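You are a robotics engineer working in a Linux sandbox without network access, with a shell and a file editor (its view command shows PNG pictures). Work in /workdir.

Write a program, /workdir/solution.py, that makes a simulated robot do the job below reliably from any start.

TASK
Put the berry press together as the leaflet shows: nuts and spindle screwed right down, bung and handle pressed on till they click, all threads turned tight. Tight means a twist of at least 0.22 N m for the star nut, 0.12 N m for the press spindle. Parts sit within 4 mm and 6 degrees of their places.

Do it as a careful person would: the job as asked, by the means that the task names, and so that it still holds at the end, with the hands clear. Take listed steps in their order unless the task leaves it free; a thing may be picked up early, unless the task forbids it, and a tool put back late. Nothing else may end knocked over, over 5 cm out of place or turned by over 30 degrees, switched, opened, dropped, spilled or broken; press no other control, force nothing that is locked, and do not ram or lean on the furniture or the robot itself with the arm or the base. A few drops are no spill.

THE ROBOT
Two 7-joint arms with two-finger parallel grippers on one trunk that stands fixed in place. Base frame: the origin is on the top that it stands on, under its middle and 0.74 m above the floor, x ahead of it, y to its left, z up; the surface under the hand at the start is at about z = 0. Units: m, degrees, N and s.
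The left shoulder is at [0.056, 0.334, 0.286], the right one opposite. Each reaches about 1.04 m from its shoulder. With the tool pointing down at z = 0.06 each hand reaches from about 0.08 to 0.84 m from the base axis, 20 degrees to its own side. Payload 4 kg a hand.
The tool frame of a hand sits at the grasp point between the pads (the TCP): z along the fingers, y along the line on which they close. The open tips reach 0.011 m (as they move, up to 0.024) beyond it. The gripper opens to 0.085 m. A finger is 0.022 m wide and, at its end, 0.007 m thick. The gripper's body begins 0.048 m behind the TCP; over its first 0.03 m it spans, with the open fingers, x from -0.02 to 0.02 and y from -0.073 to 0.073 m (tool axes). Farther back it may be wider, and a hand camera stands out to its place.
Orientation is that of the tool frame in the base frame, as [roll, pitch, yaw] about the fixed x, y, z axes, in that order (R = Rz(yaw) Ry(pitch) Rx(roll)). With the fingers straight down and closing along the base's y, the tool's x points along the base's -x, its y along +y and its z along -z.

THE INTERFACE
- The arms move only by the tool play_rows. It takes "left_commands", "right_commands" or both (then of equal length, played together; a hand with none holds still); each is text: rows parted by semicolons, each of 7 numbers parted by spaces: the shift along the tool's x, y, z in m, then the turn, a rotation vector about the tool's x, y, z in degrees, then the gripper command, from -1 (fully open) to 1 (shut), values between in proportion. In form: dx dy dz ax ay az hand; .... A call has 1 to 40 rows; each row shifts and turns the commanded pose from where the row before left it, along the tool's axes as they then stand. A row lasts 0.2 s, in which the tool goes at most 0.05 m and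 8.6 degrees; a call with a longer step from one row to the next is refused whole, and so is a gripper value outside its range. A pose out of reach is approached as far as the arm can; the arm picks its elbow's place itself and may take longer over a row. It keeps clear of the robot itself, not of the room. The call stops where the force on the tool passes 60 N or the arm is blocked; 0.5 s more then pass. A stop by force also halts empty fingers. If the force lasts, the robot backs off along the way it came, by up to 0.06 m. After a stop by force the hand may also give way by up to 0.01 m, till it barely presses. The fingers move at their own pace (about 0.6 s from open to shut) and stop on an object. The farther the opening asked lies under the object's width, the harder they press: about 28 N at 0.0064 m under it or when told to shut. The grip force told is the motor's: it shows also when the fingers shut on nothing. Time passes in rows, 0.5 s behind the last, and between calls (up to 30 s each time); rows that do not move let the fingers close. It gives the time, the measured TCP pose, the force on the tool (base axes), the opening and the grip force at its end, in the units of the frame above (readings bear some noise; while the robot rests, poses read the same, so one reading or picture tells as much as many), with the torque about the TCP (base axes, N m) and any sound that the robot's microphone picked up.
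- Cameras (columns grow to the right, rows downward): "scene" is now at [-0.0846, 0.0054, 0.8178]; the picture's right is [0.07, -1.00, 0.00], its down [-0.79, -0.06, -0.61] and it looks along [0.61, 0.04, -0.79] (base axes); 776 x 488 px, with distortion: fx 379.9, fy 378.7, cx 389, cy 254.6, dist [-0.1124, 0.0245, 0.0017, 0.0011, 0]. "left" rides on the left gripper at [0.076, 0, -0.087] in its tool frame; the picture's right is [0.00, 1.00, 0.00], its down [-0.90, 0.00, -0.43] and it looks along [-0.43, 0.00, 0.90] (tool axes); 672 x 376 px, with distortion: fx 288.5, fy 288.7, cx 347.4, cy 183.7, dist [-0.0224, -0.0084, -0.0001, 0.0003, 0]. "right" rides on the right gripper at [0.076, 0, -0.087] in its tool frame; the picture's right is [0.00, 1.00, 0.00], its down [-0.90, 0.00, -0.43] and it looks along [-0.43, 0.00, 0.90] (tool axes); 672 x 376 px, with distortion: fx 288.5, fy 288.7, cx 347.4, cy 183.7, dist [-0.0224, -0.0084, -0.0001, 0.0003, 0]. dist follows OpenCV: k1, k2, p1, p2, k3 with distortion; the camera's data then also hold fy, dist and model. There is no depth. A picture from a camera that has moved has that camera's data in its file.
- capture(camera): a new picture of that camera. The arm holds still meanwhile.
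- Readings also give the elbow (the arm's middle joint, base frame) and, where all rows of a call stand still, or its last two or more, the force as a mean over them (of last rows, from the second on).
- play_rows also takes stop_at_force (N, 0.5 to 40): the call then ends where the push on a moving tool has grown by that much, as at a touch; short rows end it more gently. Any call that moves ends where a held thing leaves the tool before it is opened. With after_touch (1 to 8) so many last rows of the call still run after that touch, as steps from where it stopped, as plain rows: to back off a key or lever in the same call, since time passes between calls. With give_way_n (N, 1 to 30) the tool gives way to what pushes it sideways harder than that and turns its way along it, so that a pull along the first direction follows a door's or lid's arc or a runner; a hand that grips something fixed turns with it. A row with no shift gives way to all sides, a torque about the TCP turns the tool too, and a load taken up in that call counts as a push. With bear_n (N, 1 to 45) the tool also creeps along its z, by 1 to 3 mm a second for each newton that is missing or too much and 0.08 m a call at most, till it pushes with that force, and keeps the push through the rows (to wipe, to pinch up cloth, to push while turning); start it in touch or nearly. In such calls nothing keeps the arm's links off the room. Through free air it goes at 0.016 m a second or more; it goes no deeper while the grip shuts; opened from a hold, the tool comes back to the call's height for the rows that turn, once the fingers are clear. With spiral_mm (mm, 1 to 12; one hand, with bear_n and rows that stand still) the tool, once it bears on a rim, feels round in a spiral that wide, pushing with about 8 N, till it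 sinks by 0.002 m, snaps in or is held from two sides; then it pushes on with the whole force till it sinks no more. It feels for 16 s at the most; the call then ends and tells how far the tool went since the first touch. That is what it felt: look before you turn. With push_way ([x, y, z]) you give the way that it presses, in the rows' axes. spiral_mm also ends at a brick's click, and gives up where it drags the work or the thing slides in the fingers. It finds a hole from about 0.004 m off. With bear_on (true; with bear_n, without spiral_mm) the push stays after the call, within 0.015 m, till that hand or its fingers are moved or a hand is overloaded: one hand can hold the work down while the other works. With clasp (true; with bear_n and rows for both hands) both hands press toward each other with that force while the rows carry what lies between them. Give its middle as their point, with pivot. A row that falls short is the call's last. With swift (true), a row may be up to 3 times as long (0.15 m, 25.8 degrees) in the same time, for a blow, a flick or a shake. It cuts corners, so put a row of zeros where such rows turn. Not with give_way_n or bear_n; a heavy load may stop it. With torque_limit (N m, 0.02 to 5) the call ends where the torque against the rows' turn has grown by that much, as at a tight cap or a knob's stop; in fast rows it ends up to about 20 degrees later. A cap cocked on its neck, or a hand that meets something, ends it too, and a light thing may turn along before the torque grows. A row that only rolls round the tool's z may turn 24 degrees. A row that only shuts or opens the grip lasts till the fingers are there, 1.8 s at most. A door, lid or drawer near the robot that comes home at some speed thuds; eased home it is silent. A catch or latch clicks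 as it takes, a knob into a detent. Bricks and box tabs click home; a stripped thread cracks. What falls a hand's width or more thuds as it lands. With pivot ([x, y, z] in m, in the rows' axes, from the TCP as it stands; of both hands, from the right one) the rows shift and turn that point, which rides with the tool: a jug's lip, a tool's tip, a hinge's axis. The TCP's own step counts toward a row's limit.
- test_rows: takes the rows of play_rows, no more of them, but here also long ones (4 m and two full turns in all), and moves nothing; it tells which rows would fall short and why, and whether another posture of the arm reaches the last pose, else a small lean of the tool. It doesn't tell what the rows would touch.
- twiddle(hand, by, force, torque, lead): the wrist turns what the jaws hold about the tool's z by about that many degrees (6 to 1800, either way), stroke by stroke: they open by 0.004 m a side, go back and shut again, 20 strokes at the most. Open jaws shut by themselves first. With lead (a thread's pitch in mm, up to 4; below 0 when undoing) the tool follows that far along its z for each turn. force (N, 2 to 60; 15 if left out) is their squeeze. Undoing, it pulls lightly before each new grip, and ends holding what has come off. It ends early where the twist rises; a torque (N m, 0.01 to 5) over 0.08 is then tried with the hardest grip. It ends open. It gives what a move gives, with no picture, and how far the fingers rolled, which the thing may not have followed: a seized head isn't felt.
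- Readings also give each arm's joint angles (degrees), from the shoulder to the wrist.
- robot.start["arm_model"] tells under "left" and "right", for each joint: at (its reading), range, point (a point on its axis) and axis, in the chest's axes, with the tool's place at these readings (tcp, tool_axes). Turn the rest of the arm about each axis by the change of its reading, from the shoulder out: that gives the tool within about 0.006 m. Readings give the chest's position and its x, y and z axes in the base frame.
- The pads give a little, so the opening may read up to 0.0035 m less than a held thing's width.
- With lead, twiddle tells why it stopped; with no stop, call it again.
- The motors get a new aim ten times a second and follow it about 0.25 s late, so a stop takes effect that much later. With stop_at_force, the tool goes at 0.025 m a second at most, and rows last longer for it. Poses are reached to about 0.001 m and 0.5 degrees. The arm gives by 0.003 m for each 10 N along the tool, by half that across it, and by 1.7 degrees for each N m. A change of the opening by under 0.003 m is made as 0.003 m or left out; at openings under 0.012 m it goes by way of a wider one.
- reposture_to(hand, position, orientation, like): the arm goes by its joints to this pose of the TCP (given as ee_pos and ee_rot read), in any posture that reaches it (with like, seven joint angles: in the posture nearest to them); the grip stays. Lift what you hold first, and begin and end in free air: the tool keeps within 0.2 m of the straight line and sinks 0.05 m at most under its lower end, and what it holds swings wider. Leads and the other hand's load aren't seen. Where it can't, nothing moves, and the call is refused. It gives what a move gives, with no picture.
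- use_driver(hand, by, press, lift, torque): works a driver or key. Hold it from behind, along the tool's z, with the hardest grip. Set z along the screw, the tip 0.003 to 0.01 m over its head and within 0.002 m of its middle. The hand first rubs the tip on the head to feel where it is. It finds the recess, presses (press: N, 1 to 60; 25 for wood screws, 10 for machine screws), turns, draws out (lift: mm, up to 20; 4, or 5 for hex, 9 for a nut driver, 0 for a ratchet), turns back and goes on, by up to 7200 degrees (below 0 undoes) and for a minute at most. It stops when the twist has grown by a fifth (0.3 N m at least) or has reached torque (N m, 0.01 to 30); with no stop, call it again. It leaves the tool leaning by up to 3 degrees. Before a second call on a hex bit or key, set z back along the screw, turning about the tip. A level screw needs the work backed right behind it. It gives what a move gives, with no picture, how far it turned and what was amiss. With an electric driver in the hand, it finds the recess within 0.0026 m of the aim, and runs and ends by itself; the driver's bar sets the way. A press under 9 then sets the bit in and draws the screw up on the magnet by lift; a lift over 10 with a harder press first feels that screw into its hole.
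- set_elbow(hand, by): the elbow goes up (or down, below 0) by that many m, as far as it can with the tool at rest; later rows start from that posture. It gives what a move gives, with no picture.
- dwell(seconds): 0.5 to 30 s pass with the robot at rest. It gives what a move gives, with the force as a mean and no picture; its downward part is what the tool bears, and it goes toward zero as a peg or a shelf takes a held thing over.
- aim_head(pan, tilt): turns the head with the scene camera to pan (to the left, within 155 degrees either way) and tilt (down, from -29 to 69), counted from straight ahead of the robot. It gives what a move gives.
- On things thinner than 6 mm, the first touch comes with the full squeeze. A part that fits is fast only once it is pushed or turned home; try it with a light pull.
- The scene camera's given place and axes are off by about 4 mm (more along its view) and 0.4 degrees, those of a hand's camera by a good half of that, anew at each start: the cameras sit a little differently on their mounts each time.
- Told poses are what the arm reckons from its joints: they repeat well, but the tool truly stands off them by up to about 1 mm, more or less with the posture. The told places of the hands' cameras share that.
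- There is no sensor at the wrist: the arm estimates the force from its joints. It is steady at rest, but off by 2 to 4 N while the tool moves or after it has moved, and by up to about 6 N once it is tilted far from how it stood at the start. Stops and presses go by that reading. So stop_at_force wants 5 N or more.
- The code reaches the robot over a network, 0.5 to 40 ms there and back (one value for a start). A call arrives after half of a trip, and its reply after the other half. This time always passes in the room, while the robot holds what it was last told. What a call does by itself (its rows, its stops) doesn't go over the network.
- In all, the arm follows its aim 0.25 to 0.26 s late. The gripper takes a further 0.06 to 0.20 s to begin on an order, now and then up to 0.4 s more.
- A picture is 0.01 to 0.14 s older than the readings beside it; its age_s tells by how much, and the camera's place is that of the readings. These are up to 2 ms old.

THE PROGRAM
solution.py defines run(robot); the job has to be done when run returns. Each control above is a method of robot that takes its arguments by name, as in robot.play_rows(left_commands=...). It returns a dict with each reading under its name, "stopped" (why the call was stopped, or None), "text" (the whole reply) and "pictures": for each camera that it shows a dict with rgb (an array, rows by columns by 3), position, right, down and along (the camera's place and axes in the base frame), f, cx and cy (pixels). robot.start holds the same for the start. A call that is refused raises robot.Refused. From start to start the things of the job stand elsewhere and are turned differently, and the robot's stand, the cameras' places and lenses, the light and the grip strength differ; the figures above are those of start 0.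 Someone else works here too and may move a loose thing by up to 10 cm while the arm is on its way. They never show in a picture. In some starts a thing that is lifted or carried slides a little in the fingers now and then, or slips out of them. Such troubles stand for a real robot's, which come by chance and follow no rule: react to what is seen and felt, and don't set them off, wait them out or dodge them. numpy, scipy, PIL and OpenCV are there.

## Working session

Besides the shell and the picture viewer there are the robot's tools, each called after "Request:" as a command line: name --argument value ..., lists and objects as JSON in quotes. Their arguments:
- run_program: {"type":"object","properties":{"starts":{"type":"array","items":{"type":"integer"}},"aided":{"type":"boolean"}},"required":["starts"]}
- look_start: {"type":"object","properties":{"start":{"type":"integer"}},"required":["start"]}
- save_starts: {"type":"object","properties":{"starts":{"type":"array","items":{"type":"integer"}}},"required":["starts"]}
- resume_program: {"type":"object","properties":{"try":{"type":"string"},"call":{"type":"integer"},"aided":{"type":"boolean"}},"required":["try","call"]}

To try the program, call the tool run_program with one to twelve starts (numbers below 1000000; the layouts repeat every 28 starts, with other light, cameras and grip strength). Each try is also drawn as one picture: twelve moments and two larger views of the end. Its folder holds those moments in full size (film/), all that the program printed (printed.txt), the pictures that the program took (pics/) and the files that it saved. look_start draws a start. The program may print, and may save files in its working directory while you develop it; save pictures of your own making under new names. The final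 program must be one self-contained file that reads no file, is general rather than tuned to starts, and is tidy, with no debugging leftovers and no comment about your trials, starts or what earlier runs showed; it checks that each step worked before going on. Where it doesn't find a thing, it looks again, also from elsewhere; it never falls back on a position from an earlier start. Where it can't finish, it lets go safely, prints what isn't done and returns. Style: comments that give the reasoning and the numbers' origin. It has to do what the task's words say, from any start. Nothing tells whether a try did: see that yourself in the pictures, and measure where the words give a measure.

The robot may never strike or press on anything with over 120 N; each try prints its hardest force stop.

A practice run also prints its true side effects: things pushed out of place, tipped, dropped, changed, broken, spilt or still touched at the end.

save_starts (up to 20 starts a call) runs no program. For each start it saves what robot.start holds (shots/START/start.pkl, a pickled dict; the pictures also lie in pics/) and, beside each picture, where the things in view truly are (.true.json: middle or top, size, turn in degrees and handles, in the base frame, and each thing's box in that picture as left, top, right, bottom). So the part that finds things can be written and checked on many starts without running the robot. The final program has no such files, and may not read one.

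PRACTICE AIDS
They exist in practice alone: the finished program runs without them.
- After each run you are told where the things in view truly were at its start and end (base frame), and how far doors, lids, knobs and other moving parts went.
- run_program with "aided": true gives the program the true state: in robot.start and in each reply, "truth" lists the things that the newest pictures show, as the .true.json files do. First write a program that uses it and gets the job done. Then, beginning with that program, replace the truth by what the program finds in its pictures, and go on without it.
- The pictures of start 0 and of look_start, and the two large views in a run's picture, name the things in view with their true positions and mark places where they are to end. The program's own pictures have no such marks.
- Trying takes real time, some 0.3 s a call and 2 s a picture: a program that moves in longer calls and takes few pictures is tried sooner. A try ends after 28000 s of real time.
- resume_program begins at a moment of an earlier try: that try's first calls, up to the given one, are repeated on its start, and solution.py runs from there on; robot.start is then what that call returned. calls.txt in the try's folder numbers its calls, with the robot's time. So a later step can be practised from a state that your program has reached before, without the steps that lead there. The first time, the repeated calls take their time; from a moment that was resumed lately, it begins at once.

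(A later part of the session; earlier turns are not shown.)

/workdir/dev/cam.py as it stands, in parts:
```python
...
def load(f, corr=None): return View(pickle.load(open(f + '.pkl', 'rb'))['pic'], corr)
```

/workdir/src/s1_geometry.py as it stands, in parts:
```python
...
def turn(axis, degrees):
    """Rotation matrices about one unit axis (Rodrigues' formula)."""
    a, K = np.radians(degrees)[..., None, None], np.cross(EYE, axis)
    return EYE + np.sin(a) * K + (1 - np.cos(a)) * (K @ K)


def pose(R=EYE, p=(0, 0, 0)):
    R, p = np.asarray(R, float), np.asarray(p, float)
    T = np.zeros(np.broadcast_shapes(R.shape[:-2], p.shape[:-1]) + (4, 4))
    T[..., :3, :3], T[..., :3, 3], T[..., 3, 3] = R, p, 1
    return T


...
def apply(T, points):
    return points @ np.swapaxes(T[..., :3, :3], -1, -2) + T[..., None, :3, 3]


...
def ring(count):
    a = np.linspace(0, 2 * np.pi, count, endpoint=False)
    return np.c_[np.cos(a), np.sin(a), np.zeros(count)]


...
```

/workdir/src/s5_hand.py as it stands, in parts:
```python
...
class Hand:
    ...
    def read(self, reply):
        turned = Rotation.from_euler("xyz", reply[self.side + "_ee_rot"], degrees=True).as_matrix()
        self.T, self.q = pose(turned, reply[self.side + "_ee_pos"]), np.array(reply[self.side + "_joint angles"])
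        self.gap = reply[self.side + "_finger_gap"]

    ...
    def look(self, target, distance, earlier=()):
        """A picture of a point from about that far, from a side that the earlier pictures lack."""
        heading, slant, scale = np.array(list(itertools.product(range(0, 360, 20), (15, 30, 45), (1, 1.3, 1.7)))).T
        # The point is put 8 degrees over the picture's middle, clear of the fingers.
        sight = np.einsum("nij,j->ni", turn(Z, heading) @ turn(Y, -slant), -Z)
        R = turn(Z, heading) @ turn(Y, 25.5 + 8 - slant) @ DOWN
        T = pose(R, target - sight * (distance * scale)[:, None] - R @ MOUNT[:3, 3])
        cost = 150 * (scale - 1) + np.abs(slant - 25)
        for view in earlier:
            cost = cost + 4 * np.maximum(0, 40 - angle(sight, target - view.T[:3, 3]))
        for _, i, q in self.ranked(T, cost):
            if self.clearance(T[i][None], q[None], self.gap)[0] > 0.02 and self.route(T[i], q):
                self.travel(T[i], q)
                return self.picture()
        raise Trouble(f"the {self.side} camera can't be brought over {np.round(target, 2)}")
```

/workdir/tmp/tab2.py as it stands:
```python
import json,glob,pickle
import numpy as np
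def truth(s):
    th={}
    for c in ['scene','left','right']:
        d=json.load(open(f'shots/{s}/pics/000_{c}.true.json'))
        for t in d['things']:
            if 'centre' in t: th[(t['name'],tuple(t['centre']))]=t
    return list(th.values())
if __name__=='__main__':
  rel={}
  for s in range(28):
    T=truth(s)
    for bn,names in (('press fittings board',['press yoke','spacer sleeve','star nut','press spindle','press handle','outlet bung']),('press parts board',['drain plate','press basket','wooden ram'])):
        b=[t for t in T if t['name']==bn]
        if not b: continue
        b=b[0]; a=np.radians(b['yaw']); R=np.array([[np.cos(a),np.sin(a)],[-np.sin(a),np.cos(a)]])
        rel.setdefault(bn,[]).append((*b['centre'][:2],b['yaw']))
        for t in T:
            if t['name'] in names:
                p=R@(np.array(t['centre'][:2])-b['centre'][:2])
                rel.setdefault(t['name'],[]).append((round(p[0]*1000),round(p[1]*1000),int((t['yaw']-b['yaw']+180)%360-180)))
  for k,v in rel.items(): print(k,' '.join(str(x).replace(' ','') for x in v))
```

Request:
run_program --starts '[1,6,21,24,26,2]' --aided true

```text
start 1: the program ran to its end; ended at 90 s after 41 calls; force stops 0; side effects: none; picture: runs/020_start1/film.png
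truly, at the start (base frame, m): berry press base middle [0.529, 0.066, 0.089], turned 144.0 degrees; drain plate middle [0.464, -0.169, 0.024], turned 179.0 degrees; press basket middle [0.309, -0.217, 0.052], turned -47.0 degrees; wooden ram middle [0.278, -0.044, 0.055], turned 159.0 degrees; press yoke middle [0.728, 0.254, 0.02], turned 47.0 degrees; spacer sleeve middle [0.601, 0.269, 0.075], turned 45.0 degrees; spacer sleeve middle [0.651, 0.318, 0.075], turned 45.0 degrees; star nut middle [0.742, 0.127, 0.02], turned 45.0 degrees; star nut middle [0.785, 0.228, 0.02], turned -9.0 degrees; press spindle middle [0.75, 0.415, 0.021], turned -88.0 degrees; press handle middle [0.833, 0.359, 0.021], turned 135.0 degrees; outlet bung middle [0.85, 0.199, 0.018], turned 20.0 degrees; berry press leaflet middle [0.378, 0.297, 0.133], turned 48.0 degrees; press parts board middle [0.333, -0.138, 0.005], turned 43.0 degrees; press fittings board middle [0.75, 0.276, 0.02], turned 45.0 degrees
truly, at the end (base frame, m): berry press base middle [0.529, 0.066, 0.089], turned 144.0 degrees; drain plate middle [0.464, -0.169, 0.024], turned 179.0 degrees; press basket middle [0.309, -0.217, 0.052], turned -47.0 degrees; wooden ram middle [0.278, -0.044, 0.055], turned 159.0 degrees; press yoke middle [0.728, 0.254, 0.02], turned 47.0 degrees; spacer sleeve middle [0.601, 0.269, 0.075], turned 45.0 degrees; spacer sleeve middle [0.651, 0.318, 0.075], turned 45.0 degrees; star nut middle [0.742, 0.127, 0.02], turned 45.0 degrees; star nut middle [0.785, 0.228, 0.02], turned -9.0 degrees; press spindle middle [0.75, 0.415, 0.021], turned -88.0 degrees; press handle middle [0.833, 0.359, 0.021], turned 135.0 degrees; outlet bung middle [0.85, 0.199, 0.018], turned 20.0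 degrees; berry press leaflet middle [0.378, 0.297, 0.133], turned 48.0 degrees
truly, parts that move: citrus press lever turns from 80 (shut) to 0 (open) degrees: 80 at the start, 80 to 80 on the way, 80 at the end
left board [ 24.4  30.2  -9.7  72.7  16.4  74.6 103.2] [0.48 0.05 0.35]
left board [ 0.9 55.1 -5.  30.1 -7.2 80.2 37.1] [0.83 0.21 0.37]
left board [  -4.4   50.8   -4.2   40.3    6.4   90.4 -118.4] [0.65 0.44 0.33]
left base [  13.5   30.    -7.9   74.1    7.7   76.9 -102.2] [0.56 0.26 0.36]
left base [22.5 27.7 -9.4 76.5  1.3 57.8  9.1] [0.61 0.   0.4 ]
left base [ 30.9  25.2 -12.2  82.5   2.1  74.2 117.4] [ 0.35 -0.    0.36]
right board [  6.3   5.2 -48.1 117.    0.7  60.3 105.5] [ 0.15 -0.07  0.33]
right board [ 31.1  20.7 -13.   94.9   4.   61.6  15.1] [0.43 0.03 0.33]
right board [  8.8  13.9 -13.6 104.6   7.3  60.4 -65.4] [ 0.48 -0.26  0.33]
right base [  28.    37.9   -5.7   60.1    6.5   83.5 -113.1] [ 0.56 -0.13  0.36]
right base [36.5 38.5 -7.7 57.6  5.9 65.8 -3.3] [0.61 0.13 0.4 ]
right base [ 44.4  38.1 -10.3  60.2   3.   82.9 106.9] [0.35 0.13 0.36]

start 6: the program ran to its end; ended at 87 s after 41 calls; force stops 0; side effects: none; picture: runs/020_start6/film.png
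truly, at the start (base frame, m): berry press base middle [0.437, 0.02, 0.089], turned 137.0 degrees; drain plate middle [0.413, -0.241, 0.024], turned 180.0 degrees; press basket middle [0.296, -0.363, 0.052], turned 119.0 degrees; wooden ram middle [0.212, -0.076, 0.055], turned -66.0 degrees; press yoke middle [0.658, 0.184, 0.02], turned 47.0 degrees; spacer sleeve middle [0.53, 0.198, 0.075], turned 45.0 degrees; spacer sleeve middle [0.58, 0.247, 0.075], turned 45.0 degrees; star nut middle [0.672, 0.056, 0.02], turned 45.0 degrees; star nut middle [0.725, 0.109, 0.02], turned 45.0 degrees; press spindle middle [0.507, 0.374, 0.012], turned 168.0 degrees; press handle middle [0.857, 0.31, 0.012], turned 118.0 degrees; outlet bung middle [0.792, 0.19, 0.018], turned -110.0 degrees; berry press leaflet middle [0.281, 0.255, 0.133], turned 47.0 degrees; press parts board middle [0.262, -0.212, 0.005], turned 45.0 degrees; press fittings board middle [0.679, 0.205, 0.02], turned 45.0 degrees
truly, at the end (base frame, m): berry press base middle [0.437, 0.02, 0.089], turned 137.0 degrees; drain plate middle [0.413, -0.241, 0.024], turned 180.0 degrees; press basket middle [0.296, -0.363, 0.052], turned 119.0 degrees; wooden ram middle [0.212, -0.076, 0.055], turned -66.0 degrees; press yoke middle [0.658, 0.184, 0.02], turned 47.0 degrees; spacer sleeve middle [0.53, 0.198, 0.075], turned 45.0 degrees; spacer sleeve middle [0.58, 0.247, 0.075], turned 45.0 degrees; star nut middle [0.672, 0.056, 0.02], turned 45.0 degrees; star nut middle [0.725, 0.109, 0.02], turned 45.0 degrees; press spindle middle [0.507, 0.374, 0.012], turned 168.0 degrees; press handle middle [0.857, 0.31, 0.012], turned 118.0 degrees; outlet bung middle [0.792, 0.19, 0.018], turned -110.0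 degrees; berry press leaflet middle [0.281, 0.255, 0.133], turned 47.0 degrees
truly, parts that move: citrus press lever turns from 80 (shut) to 0 (open) degrees: 80 at the start, 80 to 80 on the way, 80 at the end
left board [ 14.9  39.9  -9.   62.    2.9  80.2 117.5] [0.53 0.08 0.33]
left board [ 7.8 41.6 -6.4 57.1  2.1 63.2  7.7] [0.77 0.17 0.37]
left board [   0.3   43.7   -4.8   54.4    6.9   82.7 -104.5] [0.65 0.39 0.33]
left base [ 21.2  25.9  -8.8  80.9   7.7  73.5 -91.1] [0.53 0.19 0.36]
left base [36.5 42.1 -6.8 52.4  4.6 82.3 -2.2] [ 0.59 -0.1   0.36]
left base [ 43.3  26.3 -13.3  80.8   2.5  73.6  83.9] [ 0.29 -0.11  0.36]
right board [  3.    4.6 -48.8 117.6   1.   56.9  47.6] [ 0.23 -0.02  0.33]
right board [ -1.3   8.6 -25.4 112.    6.   57.3 -26.8] [ 0.45 -0.21  0.33]
right board [ -42.7    0.9  -78.8  118.9   14.    74.9 -141.3] [ 0.25 -0.31  0.37]
right base [  25.7   19.9  -11.6   90.3    6.4   72.8 -138.8] [ 0.4  -0.17  0.36]
right base [ 33.2  42.5  -6.1  51.5   6.2  83.4 -38.3] [0.63 0.02 0.36]
right base [48.  39.7 -8.1 57.1  3.  81.1 45.2] [0.4  0.21 0.36]

start 21: the program ran to its end; ended at 77 s after 40 calls; force stops 0; side effects: none; picture: runs/020_start21/film.png
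truly, at the start (base frame, m): berry press base middle [0.428, 0.077, 0.089], turned 85.0 degrees; drain plate middle [0.483, -0.287, 0.024], turned 158.0 degrees; press basket middle [0.64, -0.293, 0.05], turned 170.0 degrees; wooden ram middle [0.33, -0.254, 0.053], turned -79.0 degrees; press yoke middle [0.481, 0.359, 0.02], turned 86.0 degrees; spacer sleeve middle [0.372, 0.291, 0.075], turned 84.0 degrees; spacer sleeve middle [0.38, 0.361, 0.075], turned 84.0 degrees; star nut middle [0.649, 0.256, 0.016], turned 81.0 degrees; star nut middle [0.603, 0.343, 0.02], turned 43.0 degrees; press spindle middle [0.367, 0.423, 0.021], turned 140.0 degrees; press handle middle [0.477, 0.508, 0.021], turned -15.0 degrees; outlet bung middle [0.577, 0.443, 0.018], turned -12.0 degrees; press fittings board middle [0.484, 0.389, 0.02], turned 84.0 degrees; berry press leaflet middle [0.167, -0.028, 0.133], turned 89.0 degrees; press parts board middle [0.485, -0.215, 0.005], turned 90.0 degrees
truly, at the end (base frame, m): berry press base middle [0.428, 0.077, 0.089], turned 85.0 degrees; drain plate middle [0.483, -0.287, 0.024], turned 158.0 degrees; press basket middle [0.64, -0.293, 0.05], turned 170.0 degrees; wooden ram middle [0.33, -0.254, 0.053], turned -79.0 degrees; press yoke middle [0.481, 0.359, 0.02], turned 86.0 degrees; spacer sleeve middle [0.372, 0.291, 0.075], turned 84.0 degrees; spacer sleeve middle [0.38, 0.361, 0.075], turned 84.0 degrees; star nut middle [0.649, 0.256, 0.016], turned 81.0 degrees; star nut middle [0.603, 0.343, 0.02], turned 43.0 degrees; press spindle middle [0.367, 0.423, 0.021], turned 140.0 degrees; press handle middle [0.477, 0.508, 0.021], turned -15.0 degrees; outlet bung middle [0.577, 0.443, 0.018], turned -12.0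 degrees; press fittings board middle [0.484, 0.389, 0.02], turned 84.0 degrees; press parts board middle [0.485, -0.215, 0.005], turned 90.0 degrees; yellow t-shirt middle [0.23, -0.518, 0.032], its own corners (two of the hem, then the upper outer ends) [[0.225, -0.439, 0.001], [0.234, -0.511, 0.001], [0.131, -0.567, 0.001], [0.306, -0.463, 0.001]], the middle of its top edge [0.207, -0.602, 0.005], 21% lying open
left board [-59.2  21.  -71.2 110.4  19.8  67.1 140.4] [0.31 0.32 0.33]
left board [ -4.1  26.6 -11.5  85.7   2.7  66.3  52.9] [0.58 0.22 0.33]
left board [-18.3  31.5  -7.1  77.    5.5  68.6 -29.2] [0.63 0.51 0.33]
left base [ 19.8  30.3  -8.6  73.9   7.3  73.8 -48.9] [0.61 0.14 0.36]
left base [37.3 32.  -9.6 70.9  3.3 74.7 34. ] [ 0.46 -0.12  0.36]
left base [ 25.5  11.5 -21.8 102.6   1.8  68.9 132. ] [0.23 0.08 0.36]
right board [  7.7  13.1 -20.2 106.2   2.3  63.9 131.5] [ 0.31 -0.15  0.33]
right board [18.5 31.8 -7.6 76.5  2.1 69.3 34.7] [ 0.58 -0.05  0.33]
right board [  0.9  30.2  -7.9  79.4   7.2  68.6 -50. ] [ 0.63 -0.34  0.33]
right base [ 33.1  37.2  -7.6  61.5   8.1  81.  -80.4] [ 0.58 -0.05  0.36]
right base [40.3 30.1 -8.6 72.4 -6.3 62.5 34.8] [0.45 0.18 0.4 ]
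right base [ 68.   31.8 -10.4  80.1  17.8  70.9  76.6] [0.17 0.17 0.3 ]

start 24: the program ran to its end; ended at 93 s after 41 calls; force stops 0; side effects: none; picture: runs/020_start24/film.png
truly, at the start (base frame, m): berry press base middle [0.565, 0.058, 0.089], turned -31.0 degrees; drain plate middle [0.398, -0.131, 0.024], turned -131.0 degrees; press basket middle [0.306, -0.222, 0.052], turned 44.0 degrees; wooden ram middle [0.251, -0.075, 0.055], turned 149.0 degrees; press yoke middle [0.728, 0.255, 0.02], turned 47.0 degrees; spacer sleeve middle [0.601, 0.269, 0.075], turned 45.0 degrees; spacer sleeve middle [0.651, 0.318, 0.075], turned 45.0 degrees; star nut middle [0.808, 0.109, 0.014], turned -127.0 degrees; star nut middle [0.776, 0.218, 0.02], turned -66.0 degrees; press spindle middle [0.753, 0.408, 0.021], turned -120.0 degrees; press handle middle [0.833, 0.359, 0.021], turned 135.0 degrees; outlet bung middle [0.916, 0.25, 0.018], turned 65.0 degrees; berry press leaflet middle [0.359, 0.355, 0.133], turned 40.0 degrees; press parts board middle [0.318, -0.127, 0.005], turned 44.0 degrees
truly, at the end (base frame, m): berry press base middle [0.565, 0.058, 0.089], turned -31.0 degrees; drain plate middle [0.398, -0.131, 0.024], turned -131.0 degrees; press basket middle [0.306, -0.222, 0.052], turned 44.0 degrees; wooden ram middle [0.251, -0.075, 0.055], turned 149.0 degrees; press yoke middle [0.728, 0.255, 0.02], turned 47.0 degrees; spacer sleeve middle [0.601, 0.269, 0.075], turned 45.0 degrees; spacer sleeve middle [0.651, 0.318, 0.075], turned 45.0 degrees; star nut middle [0.808, 0.109, 0.014], turned -127.0 degrees; star nut middle [0.776, 0.218, 0.02], turned -66.0 degrees; press spindle middle [0.753, 0.408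, 0.021], turned -120.0 degrees; press handle middle [0.833, 0.359, 0.021], turned 135.0 degrees; outlet bung middle [0.916, 0.25, 0.018], turned 65.0 degrees; berry press leaflet middle [0.359, 0.355, 0.133], turned 40.0 degrees
truly, parts that move: citrus press lever turns from 80 (shut) to 0 (open) degrees: 80 at the start, 80 to 80 on the way, 80 at the end
left board [  4.7  43.9  -7.9  54.4   3.8  85.  148.9] [0.57 0.21 0.33]
left board [-25.3  38.9  -4.7  56.8  -8.3  82.7 -97.2] [0.58 0.58 0.35]
left board [ -25.3   24.2   -9.    82.4   -6.5   67.5 -120.3] [0.48 0.5  0.35]
left base [  13.2   30.5   -9.7   73.6    8.1   78.4 -123.7] [0.53 0.25 0.36]
left base [ 24.5  32.6  -7.9  68.3   8.5  61.4 -13.4] [0.66 0.02 0.4 ]
left base [ 31.4  29.7  -9.6  74.8   1.8  77.7 119.7] [ 0.38 -0.01  0.36]
right board [ -0.8   9.1 -24.  111.3   8.1  60.3 -87.1] [ 0.41 -0.29  0.33]
right board [ 28.4  21.1 -14.   94.6   5.9  61.7  -4. ] [ 0.46 -0.    0.33]
right board [ 28.2   8.9 -31.3 112.2   1.5  59.6  80. ] [ 0.17 -0.01  0.33]
right base [ 40.8  36.2  -6.5  63.3   1.3  83.2 133.8] [0.37 0.06 0.36]
right base [33.4 42.7 -6.4 49.6 -2.8 70.7 23.4] [0.61 0.15 0.4 ]
right base [  26.6   42.1   -4.    52.1    5.8   86.9 -110. ] [ 0.6  -0.13  0.36]

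start 26: the program ran to its end; ended at 91 s after 41 calls; force stops 0; side effects: none; picture: runs/020_start26/film.png
truly, at the start (base frame, m): berry press base middle [0.498, 0.085, 0.089], turned 47.0 degrees; drain plate middle [0.409, -0.121, 0.024], turned 50.0 degrees; press basket middle [0.326, -0.252, 0.052], turned -39.0 degrees; wooden ram middle [0.216, -0.058, 0.055], turned 99.0 degrees; press yoke middle [0.715, 0.272, 0.02], turned 51.0 degrees; spacer sleeve middle [0.587, 0.277, 0.075], turned 49.0 degrees; spacer sleeve middle [0.633, 0.33, 0.075], turned 49.0 degrees; star nut middle [0.775, 0.15, 0.02], turned 78.0 degrees; star nut middle [0.77, 0.244, 0.02], turned 124.0 degrees; press spindle middle [0.665, 0.404, 0.021], turned 169.0 degrees; press handle middle [0.855, 0.42, 0.012], turned 145.0 degrees; outlet bung middle [0.858, 0.231, 0.018], turned -42.0 degrees; berry press leaflet middle [0.307, 0.281, 0.133], turned 51.0 degrees; press parts board middle [0.309, -0.135, 0.005], turned 50.0 degrees
truly, at the end (base frame, m): berry press base middle [0.498, 0.085, 0.089], turned 47.0 degrees; drain plate middle [0.409, -0.121, 0.024], turned 50.0 degrees; press basket middle [0.326, -0.252, 0.052], turned -39.0 degrees; wooden ram middle [0.216, -0.058, 0.055], turned 99.0 degrees; press yoke middle [0.715, 0.272, 0.02], turned 51.0 degrees; spacer sleeve middle [0.587, 0.277, 0.075], turned 49.0 degrees; spacer sleeve middle [0.633, 0.33, 0.075], turned 49.0 degrees; star nut middle [0.775, 0.15, 0.02], turned 78.0 degrees; star nut middle [0.77, 0.244, 0.02], turned 124.0 degrees; press spindle middle [0.665, 0.404, 0.021], turned 169.0 degrees; press handle middle [0.855, 0.42, 0.012], turned 145.0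 degrees; outlet bung middle [0.858, 0.231, 0.018], turned -42.0 degrees; berry press leaflet middle [0.307, 0.281, 0.133], turned 51.0 degrees
truly, parts that move: citrus press lever turns from 80 (shut) to 0 (open) degrees: 80 at the start, 80 to 80 on the way, 80 at the end
left board [  7.8  47.9  -6.8  46.4   1.9  88.2 127.4] [0.6  0.16 0.33]
left board [ 1.9 52.9 -4.1 34.5 -1.6 74.9 16.4] [0.84 0.25 0.37]
left board [  -4.9   50.9   -4.7   40.2    6.8   90.5 -118.2] [0.65 0.44 0.33]
left base [ 11.   30.4 -10.8  73.8   9.4  75.9 -82.5] [0.6  0.25 0.36]
left base [28.1 44.4 -7.4 47.9  4.7 84.6  6.2] [ 0.65 -0.04  0.36]
left base [ 33.   25.3 -12.7  82.3   2.2  73.3  94.9] [ 0.35 -0.04  0.36]
right board [-1.000e-01  6.900e+00 -3.300e+01  1.127e+02 -1.680e+01  6.160e+01
  9.530e+01] [ 0.26 -0.05  0.37]
right board [ 18.9  17.3 -13.2  99.9   6.6  60.4 -34.3] [ 0.5  -0.13  0.33]
right board [ -22.1    3.5  -43.3  117.9    6.7   60.1 -104.1] [ 0.34 -0.32  0.33]
right base [  30.7   35.6   -6.6   64.3    7.    82.  -117.4] [ 0.53 -0.11  0.36]
right base [39.5 37.  -8.6 60.5  7.7 64.6 -7.9] [0.58 0.15 0.4 ]
right base [ 48.3  37.4  -9.7  61.4   2.7  82.3 103.5] [0.31 0.15 0.36]

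start 2: the program ran to its end; ended at 80 s after 40 calls; force stops 0; side effects: none; picture: runs/020_start2/film.png
truly, at the start (base frame, m): berry press base middle [0.443, 0.025, 0.089], turned -88.0 degrees; drain plate middle [0.638, -0.188, 0.024], turned 117.0 degrees; press basket middle [0.65, -0.343, 0.052], turned -177.0 degrees; wooden ram middle [0.412, -0.255, 0.055], turned -50.0 degrees; press yoke middle [0.54, 0.298, 0.02], turned 89.0 degrees; spacer sleeve middle [0.436, 0.223, 0.075], turned 87.0 degrees; spacer sleeve middle [0.44, 0.293, 0.075], turned 87.0 degrees; star nut middle [0.636, 0.213, 0.02], turned 87.0 degrees; star nut middle [0.599, 0.302, 0.02], turned -150.0 degrees; press spindle middle [0.407, 0.434, 0.021], turned 24.0 degrees; press handle middle [0.58, 0.482, 0.02], turned 103.0 degrees; outlet bung middle [0.615, 0.39, 0.018], turned -98.0 degrees; press fittings board middle [0.542, 0.328, 0.02], turned 87.0 degrees; berry press leaflet middle [0.2, -0.019, 0.133], turned 85.0 degrees; press parts board middle [0.541, -0.276, 0.005], turned 90.0 degrees
truly, at the end (base frame, m): berry press base middle [0.443, 0.025, 0.089], turned -88.0 degrees; drain plate middle [0.638, -0.188, 0.024], turned 117.0 degrees; press basket middle [0.65, -0.343, 0.052], turned -177.0 degrees; wooden ram middle [0.412, -0.255, 0.055], turned -50.0 degrees; press yoke middle [0.54, 0.298, 0.02], turned 89.0 degrees; spacer sleeve middle [0.436, 0.223, 0.075], turned 87.0 degrees; spacer sleeve middle [0.44, 0.293, 0.075], turned 87.0 degrees; star nut middle [0.636, 0.213, 0.02], turned 87.0 degrees; star nut middle [0.599, 0.302, 0.02], turned -150.0 degrees; press spindle middle [0.407, 0.434, 0.021], turned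 24.0 degrees; press handle middle [0.58, 0.482, 0.02], turned 103.0 degrees; outlet bung middle [0.615, 0.39, 0.018], turned -98.0 degrees; press fittings board middle [0.542, 0.328, 0.02], turned 87.0 degrees; press parts board middle [0.541, -0.276, 0.005], turned 90.0 degrees; yellow t-shirt middle [0.28, -0.568, 0.032], its own corners (two of the hem, then the upper outer ends) [[0.275, -0.489, 0.001], [0.284, -0.561, 0.001], [0.181, -0.617, 0.001], [0.356, -0.513, 0.001]], the middle of its top edge [0.257, -0.652, 0.005], 21% lying open
left board [ -0.7  18.6 -13.3  98.1   1.8  65.9 127.4] [0.4  0.21 0.33]
left board [ 3.  38.1 -7.5 65.2  3.1 74.  30.7] [0.69 0.21 0.33]
left board [-12.7  34.6  -6.1  71.4   6.5  72.2 -54.4] [0.64 0.49 0.33]
left base [ 21.9  31.3  -8.7  72.    7.9  76.  -71.1] [0.59 0.15 0.36]
left base [39.2 41.4 -7.1 53.7  3.9 81.8 15.2] [ 0.54 -0.14  0.36]
left base [ 40.8  21.3 -13.3  88.5   1.6  71.8 105.8] [ 0.26 -0.04  0.36]
right board [  9.7  23.8 -11.7  90.2   1.1  67.   99.1] [ 0.45 -0.11  0.33]
right board [ 6.1 40.8 -5.4 60.   3.1 76.   9.2] [ 0.72 -0.21  0.33]
right board [-11.   29.6  -9.2  80.4   8.4  69.6 -79.8] [ 0.57 -0.46  0.33]
right base [ 26.2  29.7  -8.2  74.7   7.8  76.5 -95.1] [ 0.54 -0.14  0.36]
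right base [39.9 48.7 -7.5 39.5  6.  88.6 -4.9] [0.59 0.15 0.36]
right base [ 48.6  31.1 -10.4  72.4   2.2  76.4  81.7] [0.29 0.15 0.36]
```

```bash
cd /workdir; python3 - <<'EOF'
import pickle,cv2,numpy as np
ims=[]
for s,ks in ((24,(0,1)),(26,(1,2)),(21,(1,7)),(6,(1,10))):
    L=pickle.load(open(f'runs/020_start{s}/log.pkl','rb'))['log']
    ims.append(np.hstack([L[k]['pic']['rgb'][:,:,::-1] for k in ks]))
cv2.imwrite('tmp/a.png',np.vstack(ims))
print(L[0]['truth'][0])
EOF
```

```text
{'name': 'berry press base', 'centre': [0.437, 0.02, 0.089], 'size': [0.216, 0.181, 0.177], 'yaw': 137.0, 'tilt': 0, 'foot_top_z': [0.0, 0.177]}
```

View /workdir/tmp/a.png

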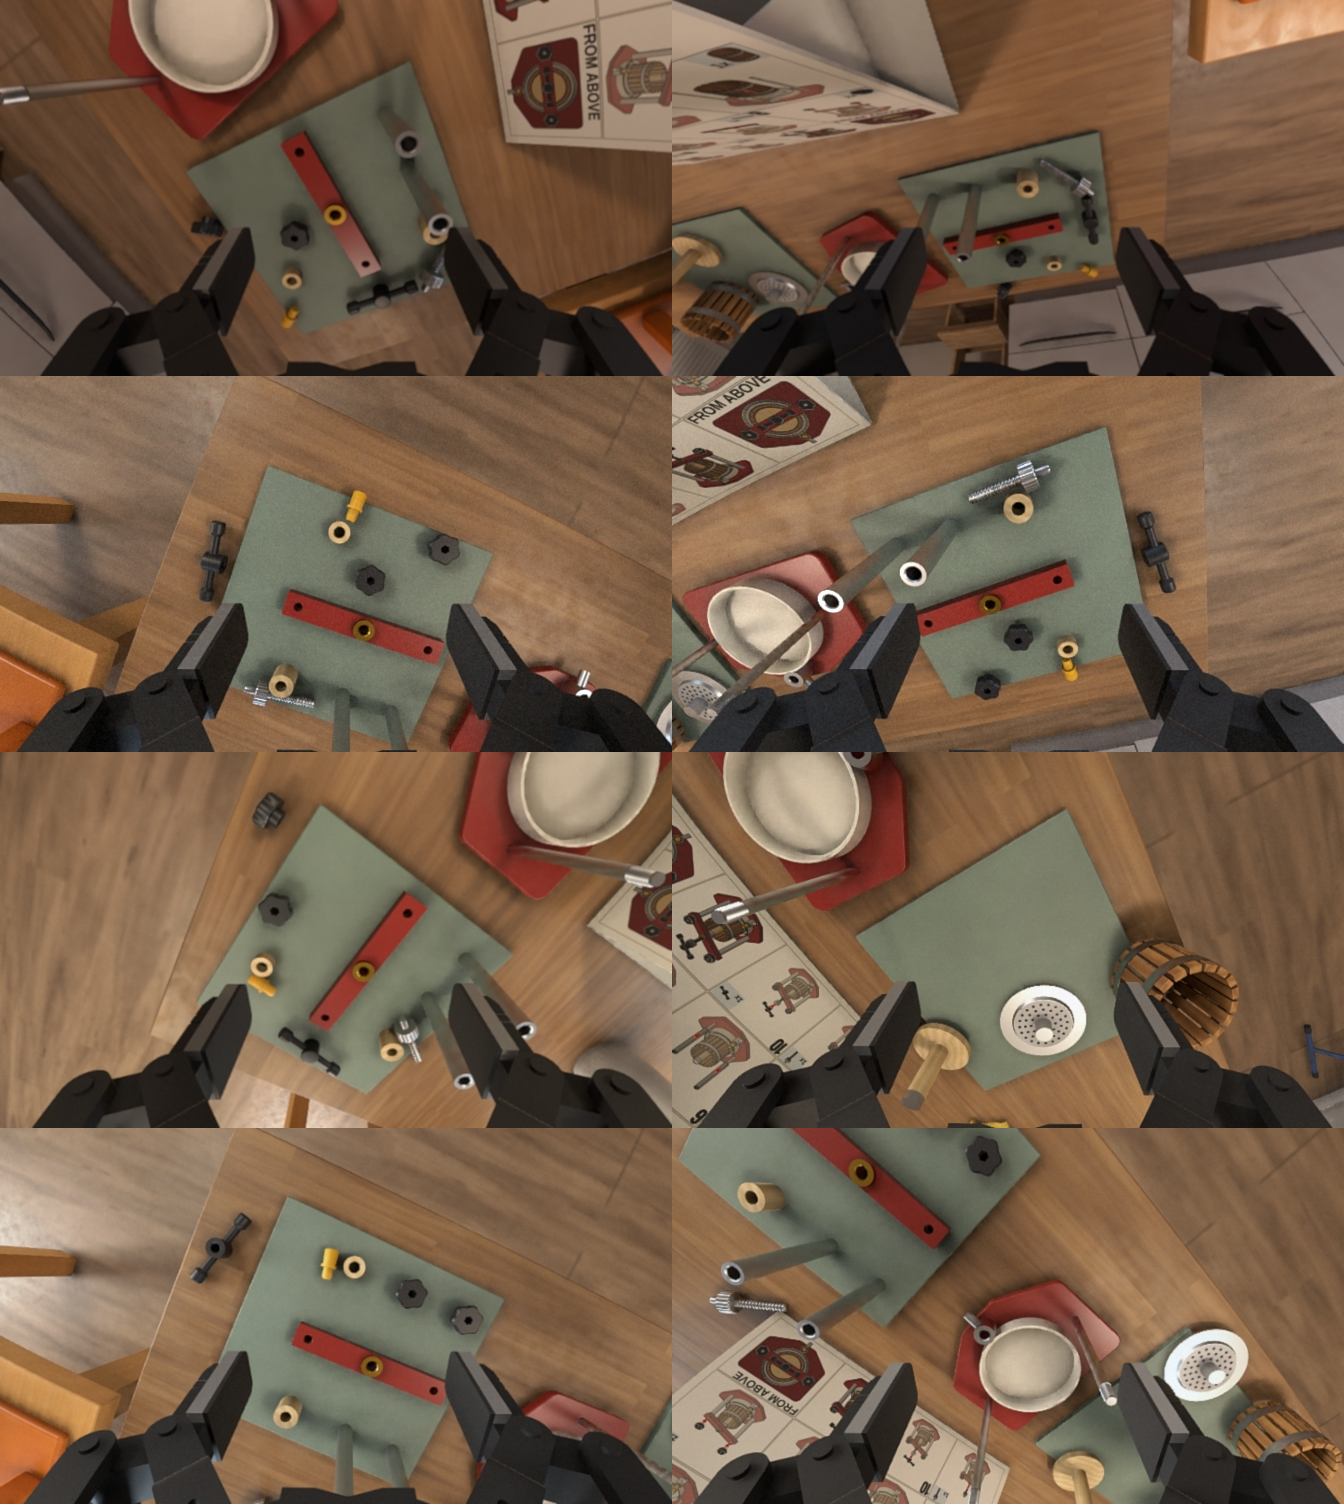

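```bash
cd /workdir; sed -i 's/turn(Y, 25.5 + 8 - slant)/turn(Y, 25.5 - 8 - slant)/' src/s5_hand.py; cat > tmp/col.py <<'EOF'
import sys; sys.path.insert(0,'tmp')
from tab2 import truth
exec(open('src/s1_geometry.py').read())
import pickle,json
np.set_printoptions(linewidth=200,suppress=True,precision=2)
def proj(p,P):
    R=np.array([p['right'],p['down'],p['along']]); c=(P-p['position'])@R.T
    if c[:,2].min()<.05 or np.abs(c[:,:2]/c[:,2:]).max()>1.3: return None
    return cv2.projectPoints(c,np.zeros(3),np.zeros(3),np.array([[p['f'],0,p['cx']],[0,p['fy'],p['cy']],[0,0,1]]),np.array(p['dist'],float))[0][:,0]
S={}
spec={'star nut':('nut',ring(8)*.011+[0,0,.011]),'outlet bung':('bung',ring(6)*.002),'press yoke':('yoke',np.array([(x,y,.005) for x in(-.06,-.04,.04,.06) for y in(-.005,.005)])),'press parts board':('board',np.array([(x,y,.004) for x in np.linspace(-.13,.13,5) for y in np.linspace(-.13,.13,5)])),
'wooden ram':('ram',ring(10)*.03-[0,0,.035]),'drain plate':('plate',ring(10)*.05-[0,0,.009]),'berry press base':('tub',ring(10)*.03+[0,.019,-.067]),'press basket':('basket',ring(20)*.047+[0,0,.042]),'press handle':('handle',ring(6)*.003)}
for s in range(28):
    st=pickle.load(open(f'shots/{s}/start.pkl','rb'))
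    for c,p in st['pictures'].items():
        im=cv2.GaussianBlur(p['rgb'].astype(np.float32),(0,0),.8)+2; got={}
        for t in json.load(open(f'shots/{s}/pics/000_{c}.true.json'))['things']:
            if t['name'] in spec and 'centre' in t:
                items=[spec[t['name']]]
                if t['name']=='press parts board': items.append(('table',np.array([(x,y,-.005) for x in(-.18,.18) for y in np.linspace(-.13,.13,9)])))
                for n,P in items:
                    uv=proj(p,apply(pose(turn(Z,t['yaw']),t['centre']),P))
                    if uv is None: continue
                    uv=uv.round().astype(int); H,W=im.shape[:2]
                    ok=(uv[:,0]>=0)&(uv[:,0]<W)&(uv[:,1]>=0)&(uv[:,1]<(H if c=='scene' else 225))
                    if ok.mean()<.6: continue
                    v=np.log(im[uv[ok,1],uv[ok,0]]); got[n]=np.median(np.c_[v[:,0]-v[:,1],v[:,2]-v[:,1],v[:,1]],0)
        for n,v in got.items(): S.setdefault(n,[]).append(np.r_[v,v-got.get('board',np.nan),c=='scene'])
for n,v in S.items():
    v=np.array(v)
    for k in (0,1):
        w=v[v[:,-1]==k]
        if len(w): print(n,'scene' if k else 'hand ',len(w),'u',np.percentile(w[:,0],[3,50,97]),'v',np.percentile(w[:,1],[3,50,97]),'G',np.exp(np.percentile(w[:,2],[3,50,97])).round(), 'rel',np.nanpercentile(w[:,3:6],[5,95],axis=0).T.ravel() if k else '')
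EOF
python3 tmp/col.py 2>/dev/null
```

```text
tub hand  51 u [0.05 0.12 0.18] v [-0.21 -0.16 -0.1 ] G [114. 166. 233.] rel 
tub scene 28 u [0.08 0.13 0.2 ] v [-0.24 -0.18 -0.11] G [ 89. 135. 176.] rel [0.11 0.14 0.01 0.04 0.18 0.49]
plate hand  27 u [0.   0.12 0.15] v [-0.14 -0.11 -0.03] G [104. 146. 231.] rel 
plate scene 28 u [0.06 0.1  0.19] v [-0.16 -0.1  -0.03] G [ 71.  96. 127.] rel [ 0.07  0.12  0.08  0.13 -0.1   0.18]
basket hand  14 u [0.35 0.41 0.45] v [-0.56 -0.51 -0.44] G [ 71. 106. 127.] rel 
basket scene 28 u [0.28 0.39 0.48] v [-0.57 -0.5  -0.35] G [47. 73. 98.] rel [ 0.32  0.41 -0.34 -0.22 -0.46 -0.02]
ram hand  20 u [0.19 0.25 0.28] v [-0.44 -0.38 -0.33] G [122. 153. 193.] rel 
ram scene 28 u [0.19 0.25 0.32] v [-0.47 -0.41 -0.33] G [ 84. 122. 166.] rel [ 0.2   0.26 -0.23 -0.15  0.03  0.39]
yoke hand  18 u [0.22 0.93 1.18] v [-0.29 -0.18 -0.04] G [ 37.  60. 178.] rel 
yoke scene 28 u [0.2  0.39 1.09] v [-0.24 -0.13 -0.04] G [ 30.  97. 140.] rel [ 0.22  1.07 -0.01  0.12 -1.08  0.47]
nut hand  11 u [0.03 0.11 0.15] v [-0.13 -0.1  -0.04] G [ 37.  63. 102.] rel 
nut scene 28 u [-0.01  0.1   0.22] v [-0.24 -0.11 -0.02] G [28. 55. 99.] rel [ 0.01  0.19 -0.    0.12 -1.18 -0.11]
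handle hand  11 u [0.08 0.11 0.15] v [-0.15 -0.11 -0.05] G [27. 58. 80.] rel 
handle scene 28 u [-0.    0.12  0.24] v [-0.35 -0.14  0.06] G [15. 30. 73.] rel [ 0.02  0.21 -0.1   0.22 -1.79 -0.28]
bung hand  12 u [0.35 0.37 0.43] v [-1.37 -1.27 -0.99] G [ 99. 123. 155.] rel 
bung scene 28 u [0.22 0.33 0.43] v [-1.19 -0.84 -0.31] G [ 57.  95. 126.] rel [ 0.23  0.38 -0.96 -0.23 -0.44  0.27]
board hand  19 u [-0.04  0.01  0.06] v [-0.24 -0.2  -0.15] G [ 92. 116. 147.] rel 
board scene 28 u [-0.04  0.01  0.08] v [-0.26 -0.21 -0.15] G [ 72.  90. 125.] rel [0. 0. 0. 0. 0. 0.]
table hand  14 u [0.32 0.37 0.4 ] v [-0.48 -0.42 -0.36] G [ 84.  92. 118.] rel 
table scene 28 u [0.32 0.37 0.47] v [-0.52 -0.44 -0.37] G [ 56.  74. 101.] rel [ 0.35  0.38 -0.27 -0.22 -0.32 -0.1 ]
```

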